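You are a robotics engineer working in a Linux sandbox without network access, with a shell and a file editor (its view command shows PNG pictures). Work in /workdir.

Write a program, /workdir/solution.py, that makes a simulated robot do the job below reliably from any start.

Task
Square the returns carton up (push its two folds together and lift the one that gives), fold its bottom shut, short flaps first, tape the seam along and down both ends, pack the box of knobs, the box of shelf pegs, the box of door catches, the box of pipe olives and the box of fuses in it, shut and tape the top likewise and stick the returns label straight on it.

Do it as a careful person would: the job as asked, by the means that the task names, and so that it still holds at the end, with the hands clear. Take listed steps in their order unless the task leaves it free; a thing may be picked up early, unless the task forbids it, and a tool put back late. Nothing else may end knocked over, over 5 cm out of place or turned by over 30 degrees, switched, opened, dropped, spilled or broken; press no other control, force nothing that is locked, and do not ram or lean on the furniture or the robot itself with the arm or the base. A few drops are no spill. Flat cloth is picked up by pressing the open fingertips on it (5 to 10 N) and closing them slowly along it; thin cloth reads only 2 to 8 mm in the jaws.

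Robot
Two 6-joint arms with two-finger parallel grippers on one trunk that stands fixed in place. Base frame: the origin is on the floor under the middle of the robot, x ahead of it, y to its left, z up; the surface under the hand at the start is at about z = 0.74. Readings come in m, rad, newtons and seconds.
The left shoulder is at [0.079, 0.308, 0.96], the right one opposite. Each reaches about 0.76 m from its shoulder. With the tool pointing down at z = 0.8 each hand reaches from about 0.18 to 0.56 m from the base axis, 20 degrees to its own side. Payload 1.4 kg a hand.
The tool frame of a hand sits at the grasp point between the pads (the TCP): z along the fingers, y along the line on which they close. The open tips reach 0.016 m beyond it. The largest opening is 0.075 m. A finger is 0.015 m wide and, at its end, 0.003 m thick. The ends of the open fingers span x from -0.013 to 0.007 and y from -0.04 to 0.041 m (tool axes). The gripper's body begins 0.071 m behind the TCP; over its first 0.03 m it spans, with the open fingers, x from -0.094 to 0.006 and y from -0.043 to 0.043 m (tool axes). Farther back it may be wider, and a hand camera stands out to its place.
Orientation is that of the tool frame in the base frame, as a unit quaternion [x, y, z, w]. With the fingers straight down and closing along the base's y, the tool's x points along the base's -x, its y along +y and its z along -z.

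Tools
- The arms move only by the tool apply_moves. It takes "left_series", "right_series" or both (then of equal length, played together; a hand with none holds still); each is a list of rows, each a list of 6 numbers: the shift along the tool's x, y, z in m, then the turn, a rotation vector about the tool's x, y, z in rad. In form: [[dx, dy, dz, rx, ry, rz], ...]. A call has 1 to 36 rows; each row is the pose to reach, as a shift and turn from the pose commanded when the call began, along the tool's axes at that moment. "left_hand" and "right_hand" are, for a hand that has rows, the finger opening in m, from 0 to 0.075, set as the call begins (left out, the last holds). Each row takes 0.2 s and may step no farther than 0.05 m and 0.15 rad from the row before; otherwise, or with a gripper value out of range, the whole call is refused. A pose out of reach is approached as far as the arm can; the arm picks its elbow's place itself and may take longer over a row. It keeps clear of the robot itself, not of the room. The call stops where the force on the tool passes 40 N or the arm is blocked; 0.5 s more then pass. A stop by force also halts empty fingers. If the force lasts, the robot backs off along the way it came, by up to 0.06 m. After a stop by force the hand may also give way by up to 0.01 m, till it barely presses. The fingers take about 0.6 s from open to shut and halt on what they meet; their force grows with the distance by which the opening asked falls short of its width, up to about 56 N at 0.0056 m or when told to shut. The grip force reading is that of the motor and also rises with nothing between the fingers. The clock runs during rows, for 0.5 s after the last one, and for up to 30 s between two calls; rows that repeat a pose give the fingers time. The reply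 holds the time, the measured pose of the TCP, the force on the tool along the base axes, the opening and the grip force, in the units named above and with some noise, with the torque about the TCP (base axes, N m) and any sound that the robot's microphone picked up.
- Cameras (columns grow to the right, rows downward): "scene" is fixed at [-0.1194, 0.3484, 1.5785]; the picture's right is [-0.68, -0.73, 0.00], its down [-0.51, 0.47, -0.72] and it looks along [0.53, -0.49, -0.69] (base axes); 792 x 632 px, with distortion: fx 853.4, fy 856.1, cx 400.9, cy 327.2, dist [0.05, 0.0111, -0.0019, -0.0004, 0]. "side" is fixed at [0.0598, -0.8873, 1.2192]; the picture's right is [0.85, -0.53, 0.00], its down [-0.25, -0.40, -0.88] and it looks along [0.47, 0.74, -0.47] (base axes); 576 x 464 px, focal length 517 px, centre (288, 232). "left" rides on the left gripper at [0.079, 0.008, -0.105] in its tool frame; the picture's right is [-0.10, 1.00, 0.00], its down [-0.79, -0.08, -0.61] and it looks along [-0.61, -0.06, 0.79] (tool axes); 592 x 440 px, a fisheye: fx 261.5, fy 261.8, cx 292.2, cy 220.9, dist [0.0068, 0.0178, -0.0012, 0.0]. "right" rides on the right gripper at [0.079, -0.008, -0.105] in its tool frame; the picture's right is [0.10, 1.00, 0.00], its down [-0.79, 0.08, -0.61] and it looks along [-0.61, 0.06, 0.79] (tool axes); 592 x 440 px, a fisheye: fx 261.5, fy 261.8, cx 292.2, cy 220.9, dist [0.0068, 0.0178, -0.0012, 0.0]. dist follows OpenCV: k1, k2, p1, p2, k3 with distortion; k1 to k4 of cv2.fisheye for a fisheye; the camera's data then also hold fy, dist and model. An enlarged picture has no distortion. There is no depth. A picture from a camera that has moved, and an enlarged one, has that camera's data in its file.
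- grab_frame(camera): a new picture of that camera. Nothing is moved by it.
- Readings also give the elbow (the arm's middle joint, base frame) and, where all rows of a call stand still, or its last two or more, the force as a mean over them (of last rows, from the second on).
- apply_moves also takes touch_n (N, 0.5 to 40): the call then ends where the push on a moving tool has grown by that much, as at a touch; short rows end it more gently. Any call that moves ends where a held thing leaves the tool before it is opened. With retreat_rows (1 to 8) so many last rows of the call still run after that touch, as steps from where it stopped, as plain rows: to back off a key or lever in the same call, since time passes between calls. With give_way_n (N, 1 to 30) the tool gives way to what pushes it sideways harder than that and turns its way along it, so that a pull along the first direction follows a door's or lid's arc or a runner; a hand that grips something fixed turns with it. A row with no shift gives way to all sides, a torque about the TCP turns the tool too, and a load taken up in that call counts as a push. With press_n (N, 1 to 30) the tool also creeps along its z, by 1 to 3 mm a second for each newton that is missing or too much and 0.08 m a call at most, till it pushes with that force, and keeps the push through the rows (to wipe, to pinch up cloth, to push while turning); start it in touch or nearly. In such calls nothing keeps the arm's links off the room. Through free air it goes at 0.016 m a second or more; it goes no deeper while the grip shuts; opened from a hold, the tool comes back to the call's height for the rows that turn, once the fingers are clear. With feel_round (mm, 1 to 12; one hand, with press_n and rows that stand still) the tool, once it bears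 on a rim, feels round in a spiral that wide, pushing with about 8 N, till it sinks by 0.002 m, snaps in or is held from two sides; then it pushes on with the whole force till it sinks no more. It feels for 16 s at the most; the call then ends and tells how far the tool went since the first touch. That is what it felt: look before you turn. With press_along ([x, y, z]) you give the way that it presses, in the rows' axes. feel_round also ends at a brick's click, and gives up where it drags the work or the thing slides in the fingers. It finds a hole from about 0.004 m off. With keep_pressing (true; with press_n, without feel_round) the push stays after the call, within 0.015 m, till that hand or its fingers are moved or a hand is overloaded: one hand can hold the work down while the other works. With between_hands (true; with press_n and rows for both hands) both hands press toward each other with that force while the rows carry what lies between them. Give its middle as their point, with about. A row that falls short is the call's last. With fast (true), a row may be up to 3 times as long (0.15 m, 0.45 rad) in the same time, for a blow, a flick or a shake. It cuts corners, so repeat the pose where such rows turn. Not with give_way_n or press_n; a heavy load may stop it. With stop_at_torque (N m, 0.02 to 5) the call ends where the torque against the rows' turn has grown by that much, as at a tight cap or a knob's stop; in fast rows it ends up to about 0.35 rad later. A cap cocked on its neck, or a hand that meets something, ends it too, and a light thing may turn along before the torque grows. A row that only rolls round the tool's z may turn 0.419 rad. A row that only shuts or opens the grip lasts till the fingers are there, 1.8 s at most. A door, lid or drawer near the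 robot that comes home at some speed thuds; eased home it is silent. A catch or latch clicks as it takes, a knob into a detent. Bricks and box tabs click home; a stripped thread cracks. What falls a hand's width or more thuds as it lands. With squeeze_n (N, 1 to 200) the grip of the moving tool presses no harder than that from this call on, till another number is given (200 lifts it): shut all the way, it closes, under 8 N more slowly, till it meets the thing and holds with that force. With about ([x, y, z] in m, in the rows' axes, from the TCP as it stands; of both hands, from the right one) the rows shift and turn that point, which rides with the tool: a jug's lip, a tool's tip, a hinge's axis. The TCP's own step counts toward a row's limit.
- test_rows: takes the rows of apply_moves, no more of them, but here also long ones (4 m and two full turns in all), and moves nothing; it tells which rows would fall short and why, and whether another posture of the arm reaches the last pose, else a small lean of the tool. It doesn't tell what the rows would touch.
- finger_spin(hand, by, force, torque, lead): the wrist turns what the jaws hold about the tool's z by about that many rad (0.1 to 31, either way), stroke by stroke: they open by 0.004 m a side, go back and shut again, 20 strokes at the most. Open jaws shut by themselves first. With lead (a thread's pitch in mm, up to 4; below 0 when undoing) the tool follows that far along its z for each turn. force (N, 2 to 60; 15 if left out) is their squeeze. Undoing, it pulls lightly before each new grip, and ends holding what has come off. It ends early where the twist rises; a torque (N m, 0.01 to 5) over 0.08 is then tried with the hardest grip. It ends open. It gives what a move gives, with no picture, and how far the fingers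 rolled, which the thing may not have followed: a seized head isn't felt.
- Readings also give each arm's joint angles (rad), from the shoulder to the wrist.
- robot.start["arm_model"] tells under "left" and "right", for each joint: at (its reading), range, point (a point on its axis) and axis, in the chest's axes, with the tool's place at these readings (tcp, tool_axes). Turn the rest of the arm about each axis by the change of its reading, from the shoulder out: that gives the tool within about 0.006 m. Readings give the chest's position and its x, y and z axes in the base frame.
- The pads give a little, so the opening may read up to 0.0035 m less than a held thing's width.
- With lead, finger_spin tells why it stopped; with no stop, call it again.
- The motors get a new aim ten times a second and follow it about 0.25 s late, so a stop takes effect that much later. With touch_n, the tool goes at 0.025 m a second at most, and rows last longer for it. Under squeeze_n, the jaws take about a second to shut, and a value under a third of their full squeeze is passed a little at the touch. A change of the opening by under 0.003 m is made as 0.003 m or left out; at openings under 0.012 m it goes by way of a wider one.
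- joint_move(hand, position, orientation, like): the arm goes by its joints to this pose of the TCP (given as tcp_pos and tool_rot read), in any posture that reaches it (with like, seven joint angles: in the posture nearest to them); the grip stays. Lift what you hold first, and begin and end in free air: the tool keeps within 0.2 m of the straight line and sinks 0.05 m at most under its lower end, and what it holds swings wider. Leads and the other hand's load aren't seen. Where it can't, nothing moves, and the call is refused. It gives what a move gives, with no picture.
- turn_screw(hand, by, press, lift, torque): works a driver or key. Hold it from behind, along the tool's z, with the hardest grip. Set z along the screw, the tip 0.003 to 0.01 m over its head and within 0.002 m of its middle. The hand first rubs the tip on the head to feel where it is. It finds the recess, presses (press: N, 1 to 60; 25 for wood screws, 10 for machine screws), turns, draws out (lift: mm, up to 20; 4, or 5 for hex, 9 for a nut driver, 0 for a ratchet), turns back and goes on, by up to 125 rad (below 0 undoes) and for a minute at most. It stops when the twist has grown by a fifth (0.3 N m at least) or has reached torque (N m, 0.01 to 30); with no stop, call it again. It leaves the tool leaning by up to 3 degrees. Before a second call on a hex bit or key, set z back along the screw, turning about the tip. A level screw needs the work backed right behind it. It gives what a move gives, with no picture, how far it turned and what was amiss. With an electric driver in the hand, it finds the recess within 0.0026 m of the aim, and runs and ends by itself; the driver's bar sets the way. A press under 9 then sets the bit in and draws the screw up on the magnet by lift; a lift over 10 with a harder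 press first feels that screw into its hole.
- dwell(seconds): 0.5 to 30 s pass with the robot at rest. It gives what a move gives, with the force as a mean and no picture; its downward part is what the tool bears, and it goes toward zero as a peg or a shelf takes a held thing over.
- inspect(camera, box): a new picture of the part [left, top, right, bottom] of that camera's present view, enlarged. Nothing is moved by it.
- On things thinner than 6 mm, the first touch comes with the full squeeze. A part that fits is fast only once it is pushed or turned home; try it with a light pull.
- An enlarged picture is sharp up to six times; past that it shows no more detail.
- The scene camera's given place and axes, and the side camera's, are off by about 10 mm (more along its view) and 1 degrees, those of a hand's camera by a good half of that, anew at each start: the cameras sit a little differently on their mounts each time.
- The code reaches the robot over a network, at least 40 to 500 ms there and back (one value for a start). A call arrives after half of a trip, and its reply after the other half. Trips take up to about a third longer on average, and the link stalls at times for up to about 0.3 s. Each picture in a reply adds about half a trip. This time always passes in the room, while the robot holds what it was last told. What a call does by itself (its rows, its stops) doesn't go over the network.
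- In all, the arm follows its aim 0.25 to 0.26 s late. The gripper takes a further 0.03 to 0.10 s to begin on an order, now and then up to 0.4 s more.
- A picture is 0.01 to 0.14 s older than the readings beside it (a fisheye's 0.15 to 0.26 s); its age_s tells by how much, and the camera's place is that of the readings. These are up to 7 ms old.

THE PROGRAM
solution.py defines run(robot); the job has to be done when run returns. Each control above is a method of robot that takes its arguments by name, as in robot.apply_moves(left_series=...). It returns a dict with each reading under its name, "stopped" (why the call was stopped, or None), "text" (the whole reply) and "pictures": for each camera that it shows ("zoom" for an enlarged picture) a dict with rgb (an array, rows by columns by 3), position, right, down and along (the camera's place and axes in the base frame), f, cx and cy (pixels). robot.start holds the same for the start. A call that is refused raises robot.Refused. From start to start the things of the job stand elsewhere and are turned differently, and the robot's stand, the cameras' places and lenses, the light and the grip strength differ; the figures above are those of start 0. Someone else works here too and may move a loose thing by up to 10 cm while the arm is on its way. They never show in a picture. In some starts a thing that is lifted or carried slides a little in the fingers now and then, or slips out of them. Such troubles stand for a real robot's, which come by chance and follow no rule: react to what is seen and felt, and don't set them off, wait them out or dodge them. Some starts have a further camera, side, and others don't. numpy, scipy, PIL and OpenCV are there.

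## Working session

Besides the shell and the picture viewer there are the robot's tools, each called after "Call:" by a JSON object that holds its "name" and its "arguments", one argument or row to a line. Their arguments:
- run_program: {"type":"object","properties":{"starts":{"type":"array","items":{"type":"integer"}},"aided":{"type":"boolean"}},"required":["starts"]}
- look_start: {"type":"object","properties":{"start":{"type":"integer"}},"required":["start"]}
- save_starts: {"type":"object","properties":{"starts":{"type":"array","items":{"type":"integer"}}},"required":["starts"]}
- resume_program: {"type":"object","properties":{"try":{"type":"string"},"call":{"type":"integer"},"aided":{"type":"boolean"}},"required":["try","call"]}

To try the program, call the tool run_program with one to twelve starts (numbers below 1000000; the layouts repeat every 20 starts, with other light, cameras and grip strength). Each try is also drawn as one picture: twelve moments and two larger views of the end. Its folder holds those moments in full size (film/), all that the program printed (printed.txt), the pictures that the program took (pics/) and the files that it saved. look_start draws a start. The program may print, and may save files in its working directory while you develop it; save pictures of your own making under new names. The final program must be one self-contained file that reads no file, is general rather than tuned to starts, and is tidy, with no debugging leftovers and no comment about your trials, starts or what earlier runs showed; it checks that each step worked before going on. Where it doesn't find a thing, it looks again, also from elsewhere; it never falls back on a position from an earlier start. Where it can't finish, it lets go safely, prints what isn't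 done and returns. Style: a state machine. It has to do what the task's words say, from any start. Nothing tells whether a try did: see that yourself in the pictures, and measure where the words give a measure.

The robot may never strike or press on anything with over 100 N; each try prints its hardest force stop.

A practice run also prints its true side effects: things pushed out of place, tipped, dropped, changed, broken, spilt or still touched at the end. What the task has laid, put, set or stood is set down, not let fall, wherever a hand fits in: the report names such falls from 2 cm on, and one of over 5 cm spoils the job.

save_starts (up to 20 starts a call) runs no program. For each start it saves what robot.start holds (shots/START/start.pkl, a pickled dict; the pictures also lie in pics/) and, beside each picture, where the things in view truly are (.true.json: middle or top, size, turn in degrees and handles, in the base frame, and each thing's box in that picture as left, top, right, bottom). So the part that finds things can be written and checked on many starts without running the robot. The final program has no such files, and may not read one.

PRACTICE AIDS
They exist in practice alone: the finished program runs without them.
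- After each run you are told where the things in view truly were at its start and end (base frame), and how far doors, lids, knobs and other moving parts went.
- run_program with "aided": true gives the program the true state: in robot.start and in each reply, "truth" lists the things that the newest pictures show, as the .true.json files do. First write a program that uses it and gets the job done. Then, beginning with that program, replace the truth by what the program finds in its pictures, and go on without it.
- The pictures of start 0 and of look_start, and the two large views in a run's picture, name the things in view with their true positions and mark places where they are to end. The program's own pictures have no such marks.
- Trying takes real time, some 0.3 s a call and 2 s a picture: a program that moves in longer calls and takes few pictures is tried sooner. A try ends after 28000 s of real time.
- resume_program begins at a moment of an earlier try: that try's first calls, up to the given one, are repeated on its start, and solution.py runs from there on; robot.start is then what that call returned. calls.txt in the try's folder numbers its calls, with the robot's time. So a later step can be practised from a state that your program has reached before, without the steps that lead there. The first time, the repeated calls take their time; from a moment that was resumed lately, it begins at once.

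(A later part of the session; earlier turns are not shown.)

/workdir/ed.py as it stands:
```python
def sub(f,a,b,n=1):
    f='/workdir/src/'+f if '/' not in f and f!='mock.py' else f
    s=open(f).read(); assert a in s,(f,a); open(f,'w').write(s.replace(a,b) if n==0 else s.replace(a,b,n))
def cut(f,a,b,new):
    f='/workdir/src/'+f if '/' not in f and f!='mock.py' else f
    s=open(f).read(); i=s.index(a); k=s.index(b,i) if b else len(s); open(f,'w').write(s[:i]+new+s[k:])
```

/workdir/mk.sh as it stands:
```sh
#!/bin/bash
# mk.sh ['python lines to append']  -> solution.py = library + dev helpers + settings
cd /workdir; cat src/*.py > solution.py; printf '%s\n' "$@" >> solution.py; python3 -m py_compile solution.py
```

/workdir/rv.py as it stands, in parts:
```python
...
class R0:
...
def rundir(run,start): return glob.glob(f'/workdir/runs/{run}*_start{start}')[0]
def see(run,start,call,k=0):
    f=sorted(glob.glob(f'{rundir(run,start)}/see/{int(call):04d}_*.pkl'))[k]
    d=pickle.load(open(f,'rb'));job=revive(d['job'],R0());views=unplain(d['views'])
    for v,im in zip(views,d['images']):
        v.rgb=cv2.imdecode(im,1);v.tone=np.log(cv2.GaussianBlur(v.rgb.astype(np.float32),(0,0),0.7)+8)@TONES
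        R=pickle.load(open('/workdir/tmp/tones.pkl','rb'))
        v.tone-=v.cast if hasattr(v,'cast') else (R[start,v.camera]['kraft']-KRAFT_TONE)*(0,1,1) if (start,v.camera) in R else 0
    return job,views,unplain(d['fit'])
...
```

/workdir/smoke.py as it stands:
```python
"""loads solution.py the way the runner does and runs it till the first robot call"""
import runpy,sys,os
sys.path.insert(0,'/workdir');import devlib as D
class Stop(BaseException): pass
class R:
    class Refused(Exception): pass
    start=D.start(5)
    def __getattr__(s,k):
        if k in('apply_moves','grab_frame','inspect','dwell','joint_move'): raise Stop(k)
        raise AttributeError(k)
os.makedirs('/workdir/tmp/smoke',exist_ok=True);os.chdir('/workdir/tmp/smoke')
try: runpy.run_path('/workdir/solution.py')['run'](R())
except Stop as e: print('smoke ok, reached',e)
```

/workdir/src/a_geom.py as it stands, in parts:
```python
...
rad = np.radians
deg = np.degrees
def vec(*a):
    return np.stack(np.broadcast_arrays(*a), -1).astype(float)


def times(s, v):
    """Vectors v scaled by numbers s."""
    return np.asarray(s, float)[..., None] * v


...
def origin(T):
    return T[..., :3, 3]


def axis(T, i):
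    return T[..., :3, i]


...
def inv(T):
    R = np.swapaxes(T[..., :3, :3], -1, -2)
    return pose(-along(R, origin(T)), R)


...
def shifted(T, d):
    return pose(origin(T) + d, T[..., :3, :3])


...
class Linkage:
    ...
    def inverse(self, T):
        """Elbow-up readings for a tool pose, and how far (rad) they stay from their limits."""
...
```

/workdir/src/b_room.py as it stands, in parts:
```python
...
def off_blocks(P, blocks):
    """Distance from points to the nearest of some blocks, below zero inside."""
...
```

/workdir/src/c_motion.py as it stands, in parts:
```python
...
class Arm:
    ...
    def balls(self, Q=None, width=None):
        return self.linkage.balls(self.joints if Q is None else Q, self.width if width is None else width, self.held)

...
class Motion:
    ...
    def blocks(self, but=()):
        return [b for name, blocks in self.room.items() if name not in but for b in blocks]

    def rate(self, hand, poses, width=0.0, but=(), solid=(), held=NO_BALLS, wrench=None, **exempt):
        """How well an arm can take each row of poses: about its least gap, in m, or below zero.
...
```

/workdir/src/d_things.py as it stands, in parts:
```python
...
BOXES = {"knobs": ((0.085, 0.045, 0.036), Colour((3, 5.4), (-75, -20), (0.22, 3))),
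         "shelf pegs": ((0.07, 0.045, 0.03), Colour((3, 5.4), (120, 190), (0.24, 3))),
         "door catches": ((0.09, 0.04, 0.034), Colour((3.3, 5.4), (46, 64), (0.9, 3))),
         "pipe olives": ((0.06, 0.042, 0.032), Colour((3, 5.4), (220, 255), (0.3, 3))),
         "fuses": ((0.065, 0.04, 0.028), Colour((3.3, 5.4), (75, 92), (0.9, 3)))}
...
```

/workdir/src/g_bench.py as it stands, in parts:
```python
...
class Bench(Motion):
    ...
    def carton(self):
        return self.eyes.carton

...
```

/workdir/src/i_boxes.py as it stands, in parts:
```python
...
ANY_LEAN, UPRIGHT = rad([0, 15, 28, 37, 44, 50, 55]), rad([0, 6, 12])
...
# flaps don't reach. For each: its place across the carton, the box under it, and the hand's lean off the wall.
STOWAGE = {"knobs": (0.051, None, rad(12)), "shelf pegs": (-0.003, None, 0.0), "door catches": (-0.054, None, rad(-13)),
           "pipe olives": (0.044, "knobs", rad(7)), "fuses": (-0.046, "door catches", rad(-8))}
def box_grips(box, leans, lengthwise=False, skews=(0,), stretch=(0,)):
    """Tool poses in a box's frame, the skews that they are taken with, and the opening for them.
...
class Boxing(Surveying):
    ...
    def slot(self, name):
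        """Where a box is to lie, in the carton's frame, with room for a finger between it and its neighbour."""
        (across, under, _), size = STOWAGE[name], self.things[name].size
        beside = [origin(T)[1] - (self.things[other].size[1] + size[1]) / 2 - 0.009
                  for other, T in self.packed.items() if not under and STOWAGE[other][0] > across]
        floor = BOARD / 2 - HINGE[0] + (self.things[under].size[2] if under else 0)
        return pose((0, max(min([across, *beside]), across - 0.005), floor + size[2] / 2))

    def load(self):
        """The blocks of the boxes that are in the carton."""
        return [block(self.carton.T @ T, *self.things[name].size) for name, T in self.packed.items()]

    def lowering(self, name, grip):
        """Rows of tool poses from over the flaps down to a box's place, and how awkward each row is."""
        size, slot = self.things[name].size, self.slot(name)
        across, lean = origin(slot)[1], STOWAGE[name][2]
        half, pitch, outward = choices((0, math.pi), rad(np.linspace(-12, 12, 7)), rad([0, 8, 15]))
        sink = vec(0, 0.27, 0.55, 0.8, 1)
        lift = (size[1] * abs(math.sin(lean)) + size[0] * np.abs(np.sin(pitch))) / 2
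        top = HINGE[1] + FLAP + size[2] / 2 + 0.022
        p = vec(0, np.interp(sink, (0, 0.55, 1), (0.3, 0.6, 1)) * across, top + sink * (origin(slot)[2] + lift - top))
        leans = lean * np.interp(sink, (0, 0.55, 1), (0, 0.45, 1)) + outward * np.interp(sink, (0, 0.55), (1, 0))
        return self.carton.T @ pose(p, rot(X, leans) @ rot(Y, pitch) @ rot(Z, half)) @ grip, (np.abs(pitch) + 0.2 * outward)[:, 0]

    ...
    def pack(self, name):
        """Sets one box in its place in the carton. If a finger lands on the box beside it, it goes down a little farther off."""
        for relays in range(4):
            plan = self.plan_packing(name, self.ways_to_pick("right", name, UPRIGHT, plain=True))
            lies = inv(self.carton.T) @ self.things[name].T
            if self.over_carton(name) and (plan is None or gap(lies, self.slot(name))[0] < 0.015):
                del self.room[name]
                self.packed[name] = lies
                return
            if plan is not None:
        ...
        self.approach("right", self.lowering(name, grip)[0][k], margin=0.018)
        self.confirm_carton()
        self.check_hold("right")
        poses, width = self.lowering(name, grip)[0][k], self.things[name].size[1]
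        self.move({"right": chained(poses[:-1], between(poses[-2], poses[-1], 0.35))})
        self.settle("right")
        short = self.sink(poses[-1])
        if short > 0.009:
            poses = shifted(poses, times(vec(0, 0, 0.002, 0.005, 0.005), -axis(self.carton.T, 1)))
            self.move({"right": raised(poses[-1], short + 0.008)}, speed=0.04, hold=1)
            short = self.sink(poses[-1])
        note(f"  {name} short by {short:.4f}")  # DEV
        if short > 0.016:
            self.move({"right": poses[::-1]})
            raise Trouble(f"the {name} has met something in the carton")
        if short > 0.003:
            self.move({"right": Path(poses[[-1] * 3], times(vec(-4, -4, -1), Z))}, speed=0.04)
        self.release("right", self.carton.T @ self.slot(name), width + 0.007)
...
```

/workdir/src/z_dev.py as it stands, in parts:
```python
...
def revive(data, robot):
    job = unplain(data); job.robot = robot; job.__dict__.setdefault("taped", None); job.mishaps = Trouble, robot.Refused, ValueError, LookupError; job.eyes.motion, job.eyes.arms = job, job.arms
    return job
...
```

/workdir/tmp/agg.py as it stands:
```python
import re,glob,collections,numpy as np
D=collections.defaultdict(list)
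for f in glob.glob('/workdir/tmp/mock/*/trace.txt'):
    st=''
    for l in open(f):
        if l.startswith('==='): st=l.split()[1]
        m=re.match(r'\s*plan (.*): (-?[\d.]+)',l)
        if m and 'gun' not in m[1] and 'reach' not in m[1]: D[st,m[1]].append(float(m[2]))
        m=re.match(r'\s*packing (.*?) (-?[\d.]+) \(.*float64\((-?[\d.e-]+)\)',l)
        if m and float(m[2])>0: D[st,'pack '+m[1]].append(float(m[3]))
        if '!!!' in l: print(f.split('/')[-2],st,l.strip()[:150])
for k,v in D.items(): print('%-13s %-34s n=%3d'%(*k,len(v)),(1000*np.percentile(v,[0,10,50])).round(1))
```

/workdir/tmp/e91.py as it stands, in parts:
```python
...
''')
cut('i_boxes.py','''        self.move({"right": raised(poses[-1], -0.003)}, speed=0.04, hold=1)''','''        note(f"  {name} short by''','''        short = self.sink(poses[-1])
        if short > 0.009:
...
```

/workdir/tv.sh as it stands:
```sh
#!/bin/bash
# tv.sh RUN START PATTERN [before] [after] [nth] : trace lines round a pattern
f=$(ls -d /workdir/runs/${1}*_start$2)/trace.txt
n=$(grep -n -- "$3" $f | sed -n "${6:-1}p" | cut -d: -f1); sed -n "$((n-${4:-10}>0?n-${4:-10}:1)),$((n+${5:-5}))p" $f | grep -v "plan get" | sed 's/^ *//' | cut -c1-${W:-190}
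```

```bash
cd /workdir; grep -E "see |pinch|BENT|fall back|===|short by|!!!" runs/078_start268/trace.txt | sed 's/sc+[a-z+]*//; s/wall \[[^]]*\]//' | cut -c1-215 | head -60
```

```text
  see watch [390]  share 0.89 m 0.89 n 438 0.90/0.85/0.91 p [ 0.465 -0.157  0.877]  yaw -52.8 up -1.00 corner 88 flaps [0, 0, -5, -2] TRUE [0.533, -0.099, 0.792] yaw -53.0 tilt 90 bw=92 rw=88 bbf=90 rbf=93
  see rival [390]  share 0.96 m 0.96 n 477 0.97/0.93/0.96 p [ 0.465 -0.155  0.791]  yaw -52.8 up 1.00 corner 92 flaps [1, 1, -2, -1] TRUE [0.533, -0.099, 0.792] yaw -53.0 tilt 90 bw=92 rw=88 bbf=90 rbf=93
fall back -> 7 True
  pinch 0 right -0.0001 [0.    0.    0.074] [ 0.5   0.   -0.87]
  pinch 0 right 0.0181 [0.    0.    0.074] [ 0.34  0.   -0.94]
  see watch [395]  share 0.94 m 0.94 n 504 0.98/0.93/0.90 p [ 0.464 -0.153  0.791]  yaw -52.8 up 1.00 corner 92 flaps [0, 1, -1, -1] TRUE [0.533, -0.099, 0.792] yaw -53.0 tilt 90 rw=88 rbf=93 bw=92 bbf=90
  see watch [403]  share 0.93 m 0.93 n 482 0.98/0.93/0.89 p [ 0.462 -0.151  0.791]  yaw -53.2 up 1.00 corner 92 flaps [20, 1, -1, -1] TRUE [0.532, -0.097, 0.792] yaw -53.0 tilt 90 rtf=20 rw=88 bw=92 rbf=91 bbf=90
  pinch 2 right 0.0197 [0.032 0.    0.074] [-0.17  0.   -0.98]
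  see watch [408]  share 0.91 m 0.91 n 434 0.98/0.87/0.89 p [ 0.462 -0.151  0.79 ]  yaw -53.2 up 1.00 corner 92 flaps [19, 1, 0, -1] TRUE [0.532, -0.097, 0.792] yaw -53.0 tilt 90 lw=88 bw=92 lbf=90 rtf=20 bbf=90
  see watch [416]  share 0.92 m 0.92 n 428 0.96/0.88/0.90 p [ 0.463 -0.152  0.79 ]  yaw -53.3 up 1.00 corner 92 flaps [20, 1, 20, -1] TRUE [0.532, -0.097, 0.792] yaw -53.0 tilt 90 ltf=20 lw=88 bw=92 rtf=20 lbf=90 bb
  pinch 1 left -0.0088 [0.1   0.    0.074] [-0.87  0.   -0.5 ]
  pinch 1 left 0.0134 [0.    0.    0.074] [-0.64  0.   -0.77]
  see watch [423]  share 0.90 m 0.90 n 394 0.93/0.86/0.96 p [ 0.463 -0.152  0.791]  yaw -53.1 up 1.00 corner 92 flaps [20, 1, 20, -1] TRUE [0.532, -0.097, 0.792] yaw -53.0 tilt 90 ltf=20 rtf=20 lw=88 bw=92 fbf=90 lb
  see watch [431]  share 0.90 m 0.90 n 395 0.94/0.93/0.82 p [ 0.444 -0.173  0.791]  yaw -49.6 up 1.00 corner 92 flaps [21, 0, 20, -1] TRUE [0.509, -0.115, 0.792] yaw -50.0 tilt 90 ltf=20 rtf=20 lw=88 bw=92 fbf=90 lb
BENT
=== PACK call 431 t=517.8 real 761
  pinch 0 right 0.02 [0.    0.    0.074] [ 0.5   0.   -0.87]
  see watch [438]  share 0.91 m 0.91 n 393 0.91/0.94/0.89 p [ 0.443 -0.174  0.791]  yaw -49.7 up 1.00 corner 92 flaps [19, -1, 20, -1] TRUE [0.509, -0.115, 0.792] yaw -50.0 tilt 90 rtf=20 ltf=20 rw=88 bw=92 rbf=91 b
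  see watch [446]  share 0.88 m 0.88 n 378 0.84/0.93/0.84 p [ 0.449 -0.176  0.791]  yaw -51.4 up 1.00 corner 92 flaps [2, -1, 19, -2] TRUE [0.517, -0.119, 0.792] yaw -51.0 tilt 90 ltf=20 rw=88 bw=92 rbf=91 lw=88
  see rival [446]  share 0.90 m 0.90 n 378 0.88/0.95/0.85 p [ 0.449 -0.176  0.791]  yaw -51.4 up 1.00 corner 92 flaps [-3, -1, 19, -2] TRUE [0.517, -0.119, 0.792] yaw -51.0 tilt 90 ltf=20 rw=88 bw=92 rbf=91 lw=88
  pinch 2 right 0.0207 [0.    0.    0.074] [-0.17  0.   -0.98]
  see watch [453]  share 0.89 m 0.89 n 452 0.96/0.87/0.85 p [ 0.449 -0.176  0.791]  yaw -51.2 up 1.00 corner 92 flaps [-4, -1, 20, -1] TRUE [0.517, -0.119, 0.792] yaw -51.0 tilt 90 ltf=20 lw=88 bw=92 lbf=90 bbf=90
  see watch [461]  share 0.92 m 0.92 n 434 0.95/0.90/0.91 p [ 0.448 -0.17   0.79 ]  yaw -49.5 up 1.00 corner 92 flaps [-4, -1, -3, -1] TRUE [0.515, -0.111, 0.792] yaw -50.0 tilt 90 lw=88 lbf=90 bw=92 fbf=90 bbf=90
  see confirm knobs [465]  share 1.00 m 1.05 n 46 1.00 p [ 0.31  -0.289  0.758] yaw 90.0 TRUE [0.31, -0.289, 0.758] -90.0 0
  see watch [474]  share 0.92 m 0.92 n 363 0.99/0.94/0.81 p [ 0.449 -0.17   0.79 ]  yaw -49.4 up 1.00 corner 92 flaps [-3, -1, -3, 0] TRUE [0.515, -0.111, 0.792] yaw -50.0 tilt 90 bw=92 lw=88 rw=88 fbf=90
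  knobs short by 0.0008
  see packed knobs [481] ri share 0.93 m 1.00 n 30 0.93 p [ 0.485 -0.14   0.765] yaw -48.7 TRUE [0.486, -0.141, 0.765] -48.0 0
=== PACK call 481 t=576.5 real 858
  see confirm shelf pegs [485]  share 1.00 m 1.05 n 40 1.00 p [ 0.311 -0.73   0.753] yaw 90.5 TRUE [0.311, -0.728, 0.755] -90.0 0
  see watch [499]  share 0.91 m 0.91 n 375 0.92/0.97/0.85 p [ 0.449 -0.17   0.791]  yaw -49.4 up 1.00 corner 92 flaps [-3, -1, -3, 0] TRUE [0.515, -0.111, 0.792] yaw -50.0 tilt 90 bw=92 rw=88 lw=88 bbf=90
  shelf pegs short by 0.0021
  see packed shelf pegs [507] ri share 0.89 m 0.97 n 35 0.89 p [ 0.442 -0.176  0.76 ] yaw -49.2 TRUE [0.443, -0.176, 0.76] -49.0 3
=== PACK call 507 t=608.0 real 913
  see confirm door catches [513]  share 0.93 m 1.00 n 44 0.93 p [0.368 0.135 0.756] yaw 94.9 TRUE [0.372, 0.133, 0.757] 95.0 0
  see watch [528]  share 0.89 m 0.89 n 475 0.97/0.82/0.87 p [ 0.449 -0.169  0.791]  yaw -49.4 up 1.00 corner 92 flaps [-3, -1, -3, -1] TRUE [0.515, -0.111, 0.792] yaw -50.0 tilt 90 bw=92 rw=88 lw=88 bbf=90
  door catches short by 0.0111
  see packed door catches [541] ri share 0.67 m 0.82 n 24 0.67 p [ 0.403 -0.206  0.764] yaw -48.4 TRUE [0.403, -0.207, 0.764] -50.0 0
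=== PACK call 541 t=653.6 real 994
  see confirm pipe olives [549]  share 1.00 m 1.05 n 36 1.00 p [0.328 0.033 0.755] yaw 59.6 TRUE [0.331, 0.035, 0.756] -120.0 0
  see watch [558]  share 0.93 m 0.93 n 361 0.97/0.88 p [ 0.444 -0.172  0.79 ]  yaw -47.6 up 1.00 corner 92 flaps [-3, -1, -3, -1] TRUE [0.507, -0.111, 0.792] yaw -48.0 tilt 90 bw=92 rw=88 lw=88 fbf=90
  pipe olives short by 0.0065
  see packed pipe olives [567] ri share 0.96 m 1.02 n 26 0.96 p [ 0.476 -0.14   0.799] yaw -46.9 TRUE [0.478, -0.142, 0.799] -47.0 0
=== PACK call 567 t=687.7 real 1053
  see confirm fuses [571]  share 0.94 m 1.01 n 36 0.94 p [0.472 0.163 0.753] yaw 126.8 TRUE [0.475, 0.164, 0.754] 127.0 0
  see confirm fuses [589]  share 0.95 m 1.01 n 38 0.95 p [0.329 0.051 0.753] yaw 29.5 TRUE [0.331, 0.052, 0.754] 30.0 0
  see confirm fuses [597]  share 0.93 m 1.00 n 58 0.94/0.91 p [0.327 0.053 0.752] yaw 29.8 TRUE [0.331, 0.052, 0.754] 30.0 0
  see watch [608]  share 0.90 m 0.90 n 360 0.97/0.83 p [ 0.443 -0.171  0.79 ]  yaw -47.8 up 1.00 corner 92 flaps [-3, -2, -3, -1] TRUE [0.508, -0.11, 0.792] yaw -48.0 tilt 90 bw=92 rw=88 lw=88 bbf=90
  fuses short by 0.0010
  see packed fuses [616] ri share 0.55 m 0.74 n 20 0.55 p [ 0.409 -0.202  0.795] yaw -46.6 TRUE [0.409, -0.201, 0.795] -47.0 0
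=== PACK call 616 t=750.1 real 1155
=== TOP_SHORT call 616 t=750.1 real 1155
```

```bash
cd /workdir; W=200 ./tv.sh 078 268 "door catches short" 7 4; cat > tmp/f3.py <<'E'
from rv import *
for run,start,call in (('078',268,528),('073',273,502),('073',274,623),('068',237,473),('068',247,520),('073',268,None),('073',275,None)):
    if call is None: continue
    job,views,th=see(run,start,call)
    name,grip,w=job.holding['right'];C=th.T
    print(run,start,{n:(1000*origin(T)).round().tolist() for n,T in job.packed.items()},'slot',(1000*origin(job.slot(name))).round(),'grip',(1000*origin(grip)).round(),axis(grip,2).round(2),axis(grip,0).round(2))
    T=inv(C)@job.arms['right'].now;print('   tool in carton',(1000*origin(T)).round(),'x',axis(T,0).round(2),'z',axis(T,2).round(2), 'flaps',[round(deg(th.flaps[1,s])) for s in range(4)])
E
./py tmp/f3.py
```

```text
[529] t=638.9 r p=[414,-199,814] e=[1,3,4] a=0 F=[-2,-1,2] w=40/15
[530] t=639.9 r p=[415,-201,813] e=[2,1,4] a=0 F=[-1,0,4] w=40/14
[531] t=640.9 r p=[412,-204,802] e=[-1,-2,-7] a=1 F=[2,0,0] w=39/13
[532] t=641.9 r p=[411,-202,801] e=[-2,-1,-8] a=1 F=[1,1,-1] w=39/14
[533] t=643.5 r p=[412,-202,794] e=[4,3,14] a=2 F=[-1,1,11] w=39/14
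[534] t=644.9 r p=[407,-205,795] e=[3,4,-7] a=1 F=[3,2,-1] w=39/14
[535] t=646.3 r p=[408,-205,794] e=[4,4,14] a=1 F=[-1,2,10] w=39/14
door catches short by 0.0111
[536] t=647.9 r p=[408,-205,794] e=[4,4,11] a=1 F=[0,4,11] w=39/13
[537] t=649.0 r p=[408,-205,793] e=[4,4,10] a=1 F=[0,2,9] w=47
[538] t=652.0 r p=[437,-179,972] e=[0,1,-11] a=1 F=[1,0,-1] w=47
[540] t=653.6 r p=[346,-184,1013] e=[1,1,-1] a=0 F=[2,1,1] w=47
078 268 {'knobs': [1.0, 47.0, -25.0], 'shelf pegs': [-0.0, -9.0, -31.0]} slot [  0. -59. -28.] grip [ 1.  0. 17.] [ 0.1   0.   -0.99] [0.99 0.   0.1 ]
   tool in carton [  1. -20. 192.] x [ 1.  -0.   0.1] z [ 0.1  -0.01 -1.  ] flaps [-3, -1, -3, -1]
073 273 {'knobs': [1.0, 46.0, -27.0], 'shelf pegs': [-3.0, -11.0, -31.0]} slot [  0. -59. -28.] grip [ 0.  0. 15.] [ 0.  0. -1.] [-1.  0. -0.]
   tool in carton [ -2. -22. 194.] x [1. 0. 0.] z [ 0.  0. -1.] flaps [0, 0, 5, 0]
073 274 {'knobs': [-1.0, 49.0, -26.0], 'shelf pegs': [2.0, -4.0, -31.0]} slot [  0. -56. -28.] grip [ 0.  0. 15.] [ 0.  0. -1.] [-1.  0. -0.]
   tool in carton [  0. -20. 192.] x [-1. -0. -0.] z [ 0.    0.14 -0.99] flaps [0, -1, 0, 0]
068 237 {'knobs': [-1.0, 46.0, -25.0], 'shelf pegs': [0.0, -8.0, -31.0]} slot [  0. -59. -28.] grip [ 0.  0. 15.] [-0.  0. -1.] [ 1. -0. -0.]
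   tool in carton [ -2. -22. 187.] x [ 1.  0. -0.] z [-0.   -0.02 -1.  ] flaps [0, 0, -1, -1]
068 247 {'knobs': [0.0, 48.0, -26.0], 'shelf pegs': [1.0, -3.0, -31.0]} slot [  0. -55. -28.] grip [ 0.  0. 15.] [-0.21  0.   -0.98] [-0.98 -0.    0.21]
   tool in carton [  2. -18. 187.] x [ 0.98 -0.    0.21] z [ 0.21 -0.   -0.98] flaps [0, 0, 0, -2]
```

```bash
cd /workdir; cat > tmp/e92.py <<'E'
from ed import *
sub('i_boxes.py','''STOWAGE = {"knobs": (0.051, None, rad(12)), "shelf pegs": (-0.003, None, 0.0), "door catches": (-0.054, None, rad(-13)),''',
'''STOWAGE = {"knobs": (0.052, None, rad(17)), "shelf pegs": (0.0, None, 0.0), "door catches": (-0.054, None, rad(-18)),''')
E
./py tmp/e92.py; for s in 1 5 8 12; do STOP=TOP_SHORT SEED=2 ./py mock.py $s > tmp/m.txt 2>&1; grep -E "packing|!!!" tmp/m.txt mock*/trace.txt trace.txt 2>/dev/null | cut -c1-110; done | head -40; ./mk.sh 'STOP=("TOP_SHORT",)' 'RESUME="073"'; ./py smoke.py
```

```text
smoke ok, reached grab_frame
```

Call:
{"name": "resume_program", "arguments": {
  "try": "073_start268",
  "call": 385,
  "aided": true
}}

```text
start 268: the program ran to its end; ended at 658 s after 144 calls; force stops 0; side effects: none; picture: runs/079_start268/film.png
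truly, at the start (base frame, m): returns carton middle [0.531, -0.146, 0.742], turned -89.0 degrees; box of knobs middle [0.345, -0.139, 0.758], turned -49.0 degrees; returns carton inside top [0.486, -0.146, 0.828], turned -89.0 degrees; box of shelf pegs middle [0.346, 0.013, 0.755], turned -14.0 degrees; box of door catches middle [0.372, 0.133, 0.757], turned 95.0 degrees; box of pipe olives middle [0.453, 0.036, 0.756], turned -56.0 degrees; box of fuses middle [0.475, 0.164, 0.754], turned 127.0 degrees; returns label middle [0.621, 0.092, 0.815], turned -123.0 degrees; returns carton front bottom flap middle [0.437, -0.147, 0.742], turned to 0.0 degrees (shut 90.0, open 0.0); returns carton left bottom flap middle [0.441, -0.112, 0.749], turned to 0.0 degrees (shut 90.0, open 0.0); returns carton back bottom flap middle [0.439, -0.317, 0.752], turned to 0.0 degrees (shut 90.0, open 0.0); returns carton right bottom flap middle [0.443, -0.352, 0.745], turned to -0.0 degrees (shut 90.0, open 0.0); returns carton left wall middle [0.531, -0.111, 0.749], turned to 2.0 degrees (shut 90.0, open 0.0); returns carton back wall middle [0.533, -0.316, 0.752], turned to 178.0 degrees (shut 90.0, open 0.0); returns carton right wall middle [0.533, -0.351, 0.745], turned to 2.0 degrees (shut 90.0, open 0.0); returns carton front top flap middle [0.625, -0.145, 0.742], turned to 0.0 degrees (shut 90.0, open 0.0)
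truly, at the end (base frame, m): returns carton middle [0.538, -0.097, 0.792], turned -52.0 degrees; box of knobs middle [0.517, -0.118, 0.765], turned 127.0 degrees; returns carton inside top [0.47, -0.151, 0.748], turned -52.0 degrees; box of shelf pegs middle [0.473, -0.155, 0.76], turned -50.0 degrees; box of door catches middle [0.428, -0.189, 0.764], turned 129.0 degrees; box of pipe olives middle [0.508, -0.127, 0.799], turned 129.0 degrees; box of fuses middle [0.436, -0.183, 0.795], turned -51.0 degrees; returns label middle [0.621, 0.092, 0.815], turned -123.0 degrees; returns carton back top flap middle [0.406, -0.211, 0.886], turned to -1.1 degrees (shut 90.0, open 0.0); returns carton left top flap middle [0.396, -0.058, 0.882], turned to -0.7 degrees (shut 90.0, open 0.0); returns carton front top flap middle [0.539, -0.097, 0.886], turned to -1.4 degrees (shut 90.0, open 0.0); returns carton back wall middle [0.406, -0.21, 0.792], turned to 92.3 degrees (shut 90.0, open 0.0); returns carton right top flap middle [0.549, -0.25, 0.882], turned to -1.4 degrees (shut 90.0, open 0.0); returns carton left wall middle [0.396, -0.058, 0.792], turned to 87.7 degrees (shut 90.0, open 0.0); returns carton back bottom flap middle [0.44, -0.183, 0.742], turned to 90.2 degrees (shut 90.0, open 0.0); returns carton left bottom flap middle [0.425, -0.091, 0.746], turned to 89.9 degrees (shut 90.0, open 0.0)
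truly, parts that move: returns carton front bottom flap turns from 90 (shut) to 0 (open) degrees: 0 at the start, 0 to 90.2 on the way, 90.2 at the end; returns carton left bottom flap turns from 90 (shut) to 0 (open) degrees: 0 at the start, 0 to 90 on the way, 89.9 at the end; returns carton back bottom flap turns from 90 (shut) to 0 (open) degrees: 0 at the start, 0 to 90.2 on the way, 90.2 at the end; returns carton right bottom flap turns from 90 (shut) to 0 (open) degrees: -0 at the start, -0 to 92.9 on the way, 89.9 at the end; returns carton left wall turns from 90 (shut) to 0 (open) degrees: 2 at the start, 2 to 87.7 on the way, 87.7 at the end; returns carton back wall turns from 90 (shut) to 0 (open) degrees: 178 at the start, 92.3 to 178 on the way, 92.3 at the end; returns carton right wall turns from 90 (shut) to 0 (open) degrees: 2 at the start, 2 to 87.7 on the way, 87.7 at the end; returns carton front top flap turns from 90 (shut) to 0 (open) degrees: 0 at the start, -1.4 to 1.3 on the way, -1.4 at the end
```

```bash
cd /workdir; grep -E "packing|short by|see packed|!!!" runs/079_start268/trace.txt | cut -c1-150; echo; grep -E "packing|short by|see packed|!!!" runs/073_start268/trace.txt | head -16 | cut -c1-150; for b in knobs "shelf pegs" "door catches"; do W=120 ./tv.sh 079 268 "$b short" 3 2; done; cat allmock.sh; grep -n "def note" -A6 mock.py src/z_dev.py | cut -c1-160
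```

```text
  packing knobs 0.1162 (10, np.float64(0.005987124631952313))
  knobs short by -0.0008
  see packed knobs [411] ri share 0.93 m 1.00 n 30 0.93 p [ 0.507 -0.122  0.766] yaw -52.5 TRUE [0.507, -0.122, 0.765] 128.0 0
  packing shelf pegs 0.1045 (34, np.float64(-0.003958795867773202))
  shelf pegs short by 0.0072
  see packed shelf pegs [432] ri share 0.75 m 0.88 n 24 0.75 p [ 0.468 -0.152  0.76 ] yaw -53.6 TRUE [0.466, -0.155, 0.761] -52.0 3
  packing door catches 0.0982 (31, np.float64(-0.0078947219888373))
  door catches short by 0.0007
  see packed door catches [461] ri share 0.75 m 0.88 n 24 0.75 p [ 0.431 -0.187  0.763] yaw -52.4 TRUE [0.428, -0.189, 0.764] 129.0 0
  packing pipe olives 0.1162 (10, np.float64(0.007452616245123694))
  pipe olives short by 0.0021
  see packed pipe olives [487] ri share 0.88 m 0.96 n 32 0.88 p [ 0.508 -0.126  0.8  ] yaw -52.2 TRUE [0.509, -0.127, 0.799] 128.0 0
  packing fuses -1 ()
  packing fuses 0.117 (9, np.float64(0.005305848688717152))
  fuses short by 0.0010
  see packed fuses [529] ri share 0.95 m 1.01 n 20 0.95 p [ 0.436 -0.182  0.795] yaw -51.1 TRUE [0.436, -0.183, 0.795] -51.0 0

  packing knobs 0.1125 (10, np.float64(0.0016903334154268965))
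  knobs short by -0.0021
  see packed knobs [405] ri share 0.93 m 1.00 n 30 0.93 p [ 0.503 -0.125  0.766] yaw -53.1 TRUE [0.503, -0.126, 0.765] 127.0 0
  packing shelf pegs 0.1079 (31, np.float64(-0.0012697657332666756))
  shelf pegs short by 0.0048
  see packed shelf pegs [428] ri share 1.00 m 1.05 n 22 1.00 p [ 0.462 -0.157  0.762] yaw -52.7 TRUE [0.463, -0.159, 0.761] -53.0 3
  packing door catches 0.1096 (9, np.float64(0.002734338255362595))
  door catches short by 0.0055
  see packed door catches [457] ri share 0.67 m 0.82 n 24 0.67 p [ 0.42  -0.187  0.764] yaw -53.5 TRUE [0.422, -0.188, 0.764] -54.0 0
  packing pipe olives 0.1162 (10, np.float64(0.0071286296934789245))
  pipe olives short by 0.0055
  see packed pipe olives [479] ri share 0.88 m 0.97 n 26 0.88 p [ 0.5   -0.129  0.798] yaw -52.0 TRUE [0.5, -0.13, 0.799] 129.0 0
  packing fuses -1 ()
  packing fuses 0.117 (9, np.float64(0.006874581952862863))
  fuses short by 0.0024
  see packed fuses [525] ri share 0.90 m 0.98 n 20 0.90 p [ 0.429 -0.183  0.794] yaw -51.1 TRUE [0.43, -0.185, 0.795] -51.0 0
see watch [402] sc+le+ri share 0.91 m 0.91 n 441 0.90/0.98/0.86 p [ 0.464 -0.152  0.792] wall [ 0.397 -0.208  0.792] yaw
[403] t=495.6 r p=[497,-126,809] e=[-1,0,-1] a=0 F=[0,0,0] w=44/14
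[404] t=497.2 r p=[502,-122,783] e=[0,1,2] a=0 F=[0,0,0] w=44/14
knobs short by -0.0008
[405] t=498.4 r p=[503,-122,782] e=[1,1,1] a=1 F=[2,0,1] w=52
[406] t=501.4 r p=[474,-143,978] e=[-1,0,-3] a=1 F=[-1,0,-2] w=52
see watch [424] sc+le+ri share 0.93 m 0.93 n 393 0.93/0.98/0.89 p [ 0.464 -0.152  0.791] wall [ 0.397 -0.208  0.792] yaw
[425] t=528.0 r p=[462,-151,799] e=[0,0,2] a=0 F=[0,0,0] w=44/14
[426] t=529.5 r p=[464,-150,779] e=[3,1,10] a=1 F=[-1,-1,1] w=44/14
shelf pegs short by 0.0072
[427] t=531.2 r p=[466,-151,778] e=[5,0,6] a=1 F=[-2,-2,0] w=44/14
[428] t=532.4 r p=[466,-151,778] e=[5,0,6] a=1 F=[0,-1,0] w=52
[454] t=563.4 r p=[431,-180,809] e=[2,0,3] a=1 F=[-2,-1,0] w=40/11
[455] t=564.4 r p=[428,-180,807] e=[-1,0,1] a=0 F=[-2,-1,0] w=40/11
[456] t=566.0 r p=[423,-182,781] e=[-1,2,4] a=0 F=[-3,-1,2] w=40/11
door catches short by 0.0007
[457] t=567.2 r p=[423,-182,781] e=[-2,1,4] a=0 F=[-2,-1,1] w=46
[458] t=570.1 r p=[449,-164,973] e=[-1,0,-5] a=1 F=[-2,0,0] w=47
#!/bin/bash
cd /workdir; export OMP_NUM_THREADS=1 OPENBLAS_NUM_THREADS=1
(python3 mock.py $(seq 0 9) > tmp/s_a.txt 2>&1 & python3 mock.py $(seq 10 19) > tmp/s_b.txt 2>&1; wait); cat tmp/s_a.txt tmp/s_b.txt | grep -v "^Not done" | cut -c1-200
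```

```bash
cd /workdir; sed -n '/    def rate(/,/^    def [a-z_]*(self, hand, T/p' src/c_motion.py src/g_bench.py | head -42; cat > tmp/f4.py <<'E'
from rv import *
for run,start in (('079',268),('073',273),('073',274),('068',237),('068',247),('073',266),('073',292)):
    cps=sorted(glob.glob(rundir(run,start)+'/cp_*PACK*'))
    for f in cps:
        job=revive(pickle.load(open(f,'rb'))['job'],R0())
        name=[n for n in BOXES if n not in job.packed][:1]
        if not name or name[0] not in ('knobs','shelf pegs','door catches'): continue
        name=name[0];old=STOWAGE[name];out=[]
        grips,_,_=box_grips(job.things[name],UPRIGHT)
        for lean in {'knobs':(12,15,17),'shelf pegs':(0,),'door catches':(-13,-15,-16,-18)}[name]:
            STOWAGE[name]=(old[0],None,rad(lean));rs=[]
            for g in grips[:,0]:
                poses,awk=job.lowering(name,g)
                room=job.rate("right",poses,job.things[name].size[1],gripped=job.carton.blocks(),but=["carton"]);rs.append(room.max())
            k=room.argmax();sp=job.arms['right'].linkage.inverse(poses[k])[1].min()
            out.append(f'{lean}: {1000*rs[0]:.1f} {1000*min(rs):.1f}..{1000*max(rs):.1f} sp {sp:.2f}')
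        STOWAGE[name]=old
        print(run,start,name,' | '.join(out))
E
./py tmp/f4.py
```

```text
    def rate(self, hand, poses, width=0.0, but=(), solid=(), held=NO_BALLS, wrench=None, **exempt):
        """How well an arm can take each row of poses: about its least gap, in m, or below zero.
        A stretched elbow rates low, since the force readings run wild there."""
        arm = self.arms[hand]
        Q, spare = arm.linkage.inverse(poses)
        if wrench is not None:
            loaded = arm.bearing(poses, wrench)[1]
            spare = np.minimum(spare, 0.05 + np.minimum(loaded - JOINT_LOW, JOINT_HIGH - loaded).min(-1))
        spare = np.atleast_1d(spare.min(-1))
        score, reached = spare - 1, spare > 0.04
        if reached.any():
            Q = Q.reshape(-1, *Q.shape[-2:])[reached]
            gaps = gaps_of(arm.linkage.balls(Q, width, held), [*self.blocks(but), *solid], **exempt)
            gaps = np.minimum(gaps, 0.0025 + 0.07 * np.maximum(Q[..., 2] - STRETCHED, 0))
            score[reached] = np.minimum(gaps.min(-1), 0.08 * spare[reached])
        return score

    def move(self, paths, speed=0.1, turn=0.7, grip=None, hold=0, brief=False, **options):
        """Takes each hand of paths through its poses, all in step, and sets the grips that are named."""
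        paths = {hand: path if isinstance(path, Path) else Path(path) for hand, path in paths.items()}
        count = max([len(path.poses) for path in paths.values()] + [1])
        ways, lengths = {}, np.zeros(count)
        for hand in {*paths, *(grip or ())}:
            arm = self.arms[hand]
            poses, wrench = arm.goal[None], arm.wrench[None]
            if hand in paths:
                poses, wrench = np.concatenate([poses, paths[hand].poses]), np.vstack([wrench, paths[hand].wrench])
            index = np.minimum(np.arange(count + 1), len(poses) - 1)
            ways[hand] = poses[index], wrench[index]
            told = arm.linkage.forward(arm.bearing(*ways[hand])[1])
            distance, angle = gap(told[:-1], told[1:])
            lengths = np.max([lengths, distance / (speed * ROW_TIME), angle / (turn * ROW_TIME)], 0)
        marks = np.concatenate([[0], np.cumsum(lengths + 1e-6)])
        stops = [0] + [marks[i + 1] for i in range(count) if i == count - 1 or lengths[i:i + 2].max() > 1]
        rows = np.concatenate([np.linspace(a, b, math.ceil(b - a) + 1)[1:] for a, b in zip(stops, stops[1:])])
        place = np.interp(np.pad(rows, (0, hold), "edge"), marks, np.arange(count + 1))
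        i = np.minimum(place.astype(int), count - 1)
        s = place - i
        self.send({hand: self.arms[hand].commands(between(poses[i], poses[i + 1], s),
                                                  wrench[i] + times(s, wrench[i + 1] - wrench[i]), brief)
                   for hand, (poses, wrench) in ways.items()}, grip, **options)

079 268 knobs 12: 2.5 1.3..4.9 sp 0.11 | 15: 5.5 5.5..9.2 sp 0.34 | 17: 7.2 7.2..13.6 sp 0.34
079 268 shelf pegs 0: -3.4 -6.0..-1.7 sp 0.19
079 268 door catches -13: 3.2 3.2..5.1 sp 0.21 | -15: -0.8 -1.8..-0.8 sp 0.17 | -16: -3.6 -4.7..-3.6 sp 0.17 | -18: -9.1 -10.5..-7.9 sp 0.17
073 273 knobs 12: -991.2 -1588.1..-16.7 sp -0.57 | 15: -991.2 -1588.1..-16.6 sp -0.57 | 17: -991.2 -1588.1..-16.6 sp -0.57
073 273 shelf pegs 0: -1.7 -1.7..1.2 sp 0.16
073 273 shelf pegs 0: -1.7 -1.7..1.2 sp 0.16
073 273 shelf pegs 0: -1.5 -1.5..1.4 sp 0.15
073 273 door catches -13: 2.6 2.2..2.6 sp 0.21 | -15: 5.0 4.1..5.7 sp 0.17 | -16: 2.0 2.0..3.3 sp 0.17 | -18: -1.5 -3.0..-1.5 sp 0.13
073 274 knobs 12: 2.5 1.4..4.9 sp 0.05 | 15: 4.9 4.9..9.1 sp 0.28 | 17: 7.2 7.2..13.5 sp 0.28
073 274 shelf pegs 0: -2.3 -2.8..-1.0 sp 0.14
073 274 door catches -13: 4.4 4.4..6.1 sp 0.15 | -15: -0.6 -0.7..0.3 sp 0.11 | -16: -2.4 -3.5..-2.4 sp 0.11 | -18: -7.9 -9.4..-6.6 sp 0.11
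068 237 knobs 12: 2.2 1.0..4.6 sp 0.17 | 15: 4.7 4.7..8.9 sp 0.17 | 17: 6.8 6.8..13.2 sp 0.24
068 237 shelf pegs 0: -2.4 -3.1..-1.2 sp 0.24
068 237 door catches -13: 2.9 2.7..2.9 sp 0.26 | -15: 2.4 2.4..4.0 sp 0.23 | -16: 1.2 0.2..1.2 sp 0.23 | -18: -4.2 -5.7..-3.1 sp 0.23
068 247 knobs 12: 2.7 1.5..5.1 sp 0.14 | 15: 5.0 5.0..9.4 sp 0.14 | 17: 7.5 7.5..13.8 sp 0.14
068 247 shelf pegs 0: -1.2 -1.8..-0.0 sp 0.21
068 247 door catches -13: 4.4 4.4..6.2 sp 0.22 | -15: -0.5 -0.7..0.3 sp 0.18 | -16: -2.5 -3.6..-2.5 sp 0.18 | -18: -8.0 -9.5..-6.8 sp 0.18
073 266 knobs 12: 2.8 1.7..5.2 sp 0.18 | 15: 4.7 4.7..9.4 sp 0.18 | 17: 7.6 7.5..13.8 sp 0.18
073 266 shelf pegs 0: -0.6 -1.1..0.6 sp 0.25
073 266 door catches -13: 5.9 5.9..6.0 sp 0.26 | -15: 0.8 0.8..2.3 sp 0.22 | -16: -1.3 -1.3..-0.0 sp 0.22 | -18: -5.5 -7.0..-5.5 sp 0.22
073 292 knobs 12: 2.5 1.3..4.9 sp 0.16 | 15: 4.6 4.6..9.3 sp 0.16 | 17: 7.4 7.4..13.7 sp 0.16
073 292 shelf pegs 0: -3.0 -3.6..-1.5 sp 0.23
073 292 door catches -13: 3.8 3.0..4.1 sp 0.21 | -15: -1.9 -2.5..-1.2 sp 0.21 | -16: -4.6 -5.4..-3.5 sp 0.21 | -18: -9.2 -11.5..-7.6 sp 0.17
```

```bash
cd /workdir; sed -n '/^def gaps_of/,/^$/p' src/*.py; cat > tmp/f5.py <<'E'
from rv import *
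for run,start in (('079',268),('073',274),('073',292)):
    cps=sorted(glob.glob(rundir(run,start)+'/cp_*PACK*'))
    for f in cps:
        job=revive(pickle.load(open(f,'rb'))['job'],R0())
        name=[n for n in BOXES if n not in job.packed][:1]
        if not name or name[0] not in ('shelf pegs','door catches'): continue
        name=name[0];old=STOWAGE[name];out=[]
        g=box_grips(job.things[name],UPRIGHT)[0][0,0];arm=job.arms['right']
        for lean in {'shelf pegs':(-6,-3,0,3,6),'door catches':(-13,-16,-18)}[name]:
            STOWAGE[name]=(old[0],None,rad(lean))
            poses,awk=job.lowering(name,g)
            room=job.rate("right",poses,job.things[name].size[1],gripped=job.carton.blocks(),but=["carton"]);k=room.argmax()
            P,r=arm.linkage.balls(arm.linkage.inverse(poses[k])[0],job.things[name].size[1])
            G=np.array([off_blocks(P,[b])-r for b in job.carton.blocks()])[:,:,:31]
            b,i,j=np.unravel_index(G.argmin(),G.shape)
            out.append(f'{lean}: {1000*room[k]:.1f} k{k} block{b} row{i} ball{j} {1000*G.min():.1f}')
        STOWAGE[name]=old
        print(run,start,name,' | '.join(out))
E
./py tmp/f5.py
```

```text
def gaps_of(balls, solid, touched=(), gripped=(), other=None):
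    """The least gap of an arm in each posture, to itself, to blocks and to other balls. The fingertips and
    what they hold may meet the blocks that are touched, the whole fingers those that are gripped."""
    P, radii = balls
    first = FORE.start - 3
    least = off_balls(P[..., BODY.start:, :], radii[BODY.start:], P[..., :4, :], radii[:4])
    for blocks, last in ((solid, None), (touched, TIPS.start), (gripped, FINGERS.start)):
        if len(blocks):
            least = np.minimum(least, (off_blocks(P[..., first:last, :], blocks) - radii[first:last]).min(-1))
    if len(radii) > FINGERS.stop:
        held, arm = slice(FINGERS.stop, None), slice(FORE.stop)
        least = np.minimum(least, off_balls(P[..., held, :], radii[held], P[..., arm, :], radii[arm]))
    if other is not None:
        least = np.minimum(least, off_balls(P, radii, *other))
    return least

079 268 shelf pegs -6: -13.4 k1 block4 row4 ball13 -13.4 | -3: -10.4 k4 block4 row4 ball13 -10.4 | 0: -3.4 k4 block7 row4 ball18 -3.4 | 3: 4.6 k7 block7 row4 ball18 4.6 | 6: 12.5 k10 block4 row4 ball13 12.5
079 268 door catches -13: 3.2 k10 block10 row4 ball26 -0.3 | -16: -3.6 k13 block4 row4 ball13 -3.6 | -18: -9.1 k13 block4 row4 ball13 -9.1
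073 274 shelf pegs -6: -12.3 k1 block7 row3 ball18 -12.3 | -3: -8.0 k4 block4 row4 ball13 -8.0 | 0: -2.3 k7 block4 row4 ball13 -2.3 | 3: 5.6 k10 block4 row4 ball13 5.6 | 6: 12.5 k31 block4 row4 ball13 12.5
073 274 door catches -13: 4.4 k10 block10 row4 ball26 -2.1 | -16: -2.4 k13 block4 row4 ball13 -2.4 | -18: -7.9 k13 block4 row4 ball13 -7.9
073 292 shelf pegs -6: -12.9 k0 block4 row4 ball13 -12.9 | -3: -8.7 k4 block4 row4 ball13 -8.7 | 0: -3.0 k7 block4 row4 ball13 -3.0 | 3: 4.9 k10 block4 row4 ball13 4.9 | 6: 12.3 k31 block4 row4 ball13 12.3
073 292 door catches -13: 3.8 k13 block10 row4 ball26 -1.2 | -16: -4.6 k13 block4 row4 ball13 -4.6 | -18: -9.2 k16 block1 row4 ball13 -9.2
```

```bash
cd /workdir; cat > tmp/e93.py <<'E'
from ed import *
sub('i_boxes.py','''"shelf pegs": (0.0, None, 0.0), "door catches": (-0.054, None, rad(-18)),''','''"shelf pegs": (0.0, None, rad(4)), "door catches": (-0.054, None, rad(-15)),''')
sub('i_boxes.py','''    def lowering(self, name, grip):
        """Rows of tool poses from over the flaps down to a box's place, and how awkward each row is."""
        size, slot = self.things[name].size, self.slot(name)
        across, lean = origin(slot)[1], STOWAGE[name][2]
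''','''    def lowering(self, name, grip, aside=False):
        """Rows of tool poses from over the flaps down to a box's place, and how awkward each row is.
        Aside, the fingers keep farther off the box that went in before."""
        size, slot = self.things[name].size, self.slot(name)
        across, lean = origin(slot)[1] - 0.005 * aside, STOWAGE[name][2] - rad(4) * aside
''')
sub('i_boxes.py','''            poses = shifted(poses, times(vec(0, 0, 0.002, 0.005, 0.005), -axis(self.carton.T, 1)))
''','''            poses = self.lowering(name, grip, aside=True)[0][k]
''')
sub('i_boxes.py','''"""Sets one box in its place in the carton. If a finger lands on the box beside it, it goes down a little farther off."""''','''"""Sets one box in its place in the carton. If a finger lands on the box beside it, it tries a little farther off."""''')
E
./py tmp/e93.py; ./mk.sh 'STOP=("TOP_SHORT",)' 'RESUME="073"'; ./py smoke.py
```

```text
smoke ok, reached grab_frame
```

Call:
{"name": "resume_program", "arguments": {
  "try": "073_start268",
  "call": 385,
  "aided": true
}}

```text
start 268: the program ran to its end; ended at 673 s after 151 calls; force stops 0; side effects: none; picture: runs/080_start268/film.png
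truly, at the start (base frame, m): returns carton middle [0.531, -0.146, 0.742], turned -89.0 degrees; box of knobs middle [0.345, -0.139, 0.758], turned -49.0 degrees; returns carton inside top [0.486, -0.146, 0.828], turned -89.0 degrees; box of shelf pegs middle [0.346, 0.013, 0.755], turned -14.0 degrees; box of door catches middle [0.372, 0.133, 0.757], turned 95.0 degrees; box of pipe olives middle [0.453, 0.036, 0.756], turned -56.0 degrees; box of fuses middle [0.475, 0.164, 0.754], turned 127.0 degrees; returns label middle [0.621, 0.092, 0.815], turned -123.0 degrees; returns carton front bottom flap middle [0.437, -0.147, 0.742], turned to 0.0 degrees (shut 90.0, open 0.0); returns carton left bottom flap middle [0.441, -0.112, 0.749], turned to 0.0 degrees (shut 90.0, open 0.0); returns carton back bottom flap middle [0.439, -0.317, 0.752], turned to 0.0 degrees (shut 90.0, open 0.0); returns carton right bottom flap middle [0.443, -0.352, 0.745], turned to -0.0 degrees (shut 90.0, open 0.0); returns carton left wall middle [0.531, -0.111, 0.749], turned to 2.0 degrees (shut 90.0, open 0.0); returns carton back wall middle [0.533, -0.316, 0.752], turned to 178.0 degrees (shut 90.0, open 0.0); returns carton right wall middle [0.533, -0.351, 0.745], turned to 2.0 degrees (shut 90.0, open 0.0); returns carton front top flap middle [0.625, -0.145, 0.742], turned to 0.0 degrees (shut 90.0, open 0.0)
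truly, at the end (base frame, m): returns carton middle [0.532, -0.099, 0.792], turned -53.0 degrees; box of knobs middle [0.507, -0.121, 0.765], turned 128.0 degrees; returns carton inside top [0.463, -0.151, 0.748], turned -53.0 degrees; box of shelf pegs middle [0.466, -0.152, 0.76], turned -55.0 degrees; box of door catches middle [0.424, -0.187, 0.764], turned -53.0 degrees; box of pipe olives middle [0.501, -0.128, 0.799], turned 127.0 degrees; box of fuses middle [0.431, -0.182, 0.795], turned -52.0 degrees; returns label middle [0.621, 0.092, 0.815], turned -123.0 degrees; returns carton back top flap middle [0.398, -0.209, 0.886], turned to -0.8 degrees (shut 90.0, open 0.0); returns carton left top flap middle [0.391, -0.057, 0.882], turned to -0.0 degrees (shut 90.0, open 0.0); returns carton front top flap middle [0.533, -0.098, 0.886], turned to -1.4 degrees (shut 90.0, open 0.0); returns carton back wall middle [0.398, -0.209, 0.792], turned to 92.3 degrees (shut 90.0, open 0.0); returns carton right top flap middle [0.539, -0.251, 0.882], turned to -0.0 degrees (shut 90.0, open 0.0); returns carton left wall middle [0.391, -0.057, 0.792], turned to 87.7 degrees (shut 90.0, open 0.0); returns carton back bottom flap middle [0.432, -0.183, 0.742], turned to 90.2 degrees (shut 90.0, open 0.0); returns carton left bottom flap middle [0.419, -0.09, 0.746], turned to 89.9 degrees (shut 90.0, open 0.0)
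truly, parts that move: returns carton front bottom flap turns from 90 (shut) to 0 (open) degrees: 0 at the start, 0 to 90.2 on the way, 90.2 at the end; returns carton left bottom flap turns from 90 (shut) to 0 (open) degrees: 0 at the start, 0 to 90 on the way, 89.9 at the end; returns carton back bottom flap turns from 90 (shut) to 0 (open) degrees: 0 at the start, 0 to 90.2 on the way, 90.2 at the end; returns carton right bottom flap turns from 90 (shut) to 0 (open) degrees: -0 at the start, -0 to 92.9 on the way, 89.9 at the end; returns carton left wall turns from 90 (shut) to 0 (open) degrees: 2 at the start, 2 to 87.7 on the way, 87.7 at the end; returns carton back wall turns from 90 (shut) to 0 (open) degrees: 178 at the start, 92.3 to 178 on the way, 92.3 at the end; returns carton right wall turns from 90 (shut) to 0 (open) degrees: 2 at the start, 2 to 87.7 on the way, 87.7 at the end; returns carton front top flap turns from 90 (shut) to 0 (open) degrees: 0 at the start, -1.4 to 1.3 on the way, -1.4 at the end
```

```bash
cd /workdir; grep -E "packing|short by|see packed|!!!" runs/080_start268/trace.txt | cut -c1-150
```

```text
  packing knobs 0.1162 (10, np.float64(0.005987124631952313))
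  knobs short by -0.0010
  see packed knobs [413] ri share 1.00 m 1.05 n 30 1.00 p [ 0.507 -0.121  0.766] yaw -52.7 TRUE [0.507, -0.122, 0.765] 128.0 0
  packing shelf pegs 0.1119 (34, np.float64(0.006818060219967725))
  shelf pegs short by -0.0025
  see packed shelf pegs [438] ri share 1.00 m 1.05 n 22 1.00 p [ 0.463 -0.152  0.762] yaw -52.4 TRUE [0.463, -0.153, 0.761] -52.0 3
  packing door catches 0.104 (9, np.float64(-0.003554460349519742))
  door catches short by 0.0060
  see packed door catches [468] ri share 0.67 m 0.82 n 24 0.67 p [ 0.424 -0.184  0.764] yaw -51.9 TRUE [0.424, -0.187, 0.764] -53.0 0
  packing pipe olives 0.1162 (10, np.float64(0.005982104623710623))
  pipe olives short by 0.0009
  see packed pipe olives [490] ri share 0.88 m 0.97 n 26 0.88 p [ 0.501 -0.127  0.799] yaw -53.6 TRUE [0.501, -0.128, 0.799] 127.0 0
  packing fuses -1 ()
  packing fuses 0.117 (9, np.float64(0.005593430789244653))
  fuses short by 0.0059
  see packed fuses [536] ri share 0.90 m 0.98 n 20 0.90 p [ 0.43  -0.182  0.794] yaw -52.7 TRUE [0.431, -0.182, 0.795] -52.0 0
```

```bash
cd /workdir; ./mk.sh ""; ./py smoke.py; SEED=3 timeout 560 ./allmock.sh | grep -vc "packed, taped"; ./py tmp/agg.py | grep PACK
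```

```text
smoke ok, reached grab_frame
2
PACK          pack knobs                         n= 20 [4.9 6.5 7.3]
PACK          pack shelf pegs                    n= 20 [4.4 5.4 8. ]
PACK          pack door catches                  n= 20 [-3.1 -2.9 -1.7]
PACK          pack pipe olives                   n= 20 [3.9 4.2 6.7]
PACK          pack fuses                         n= 20 [3.  3.9 5. ]
```

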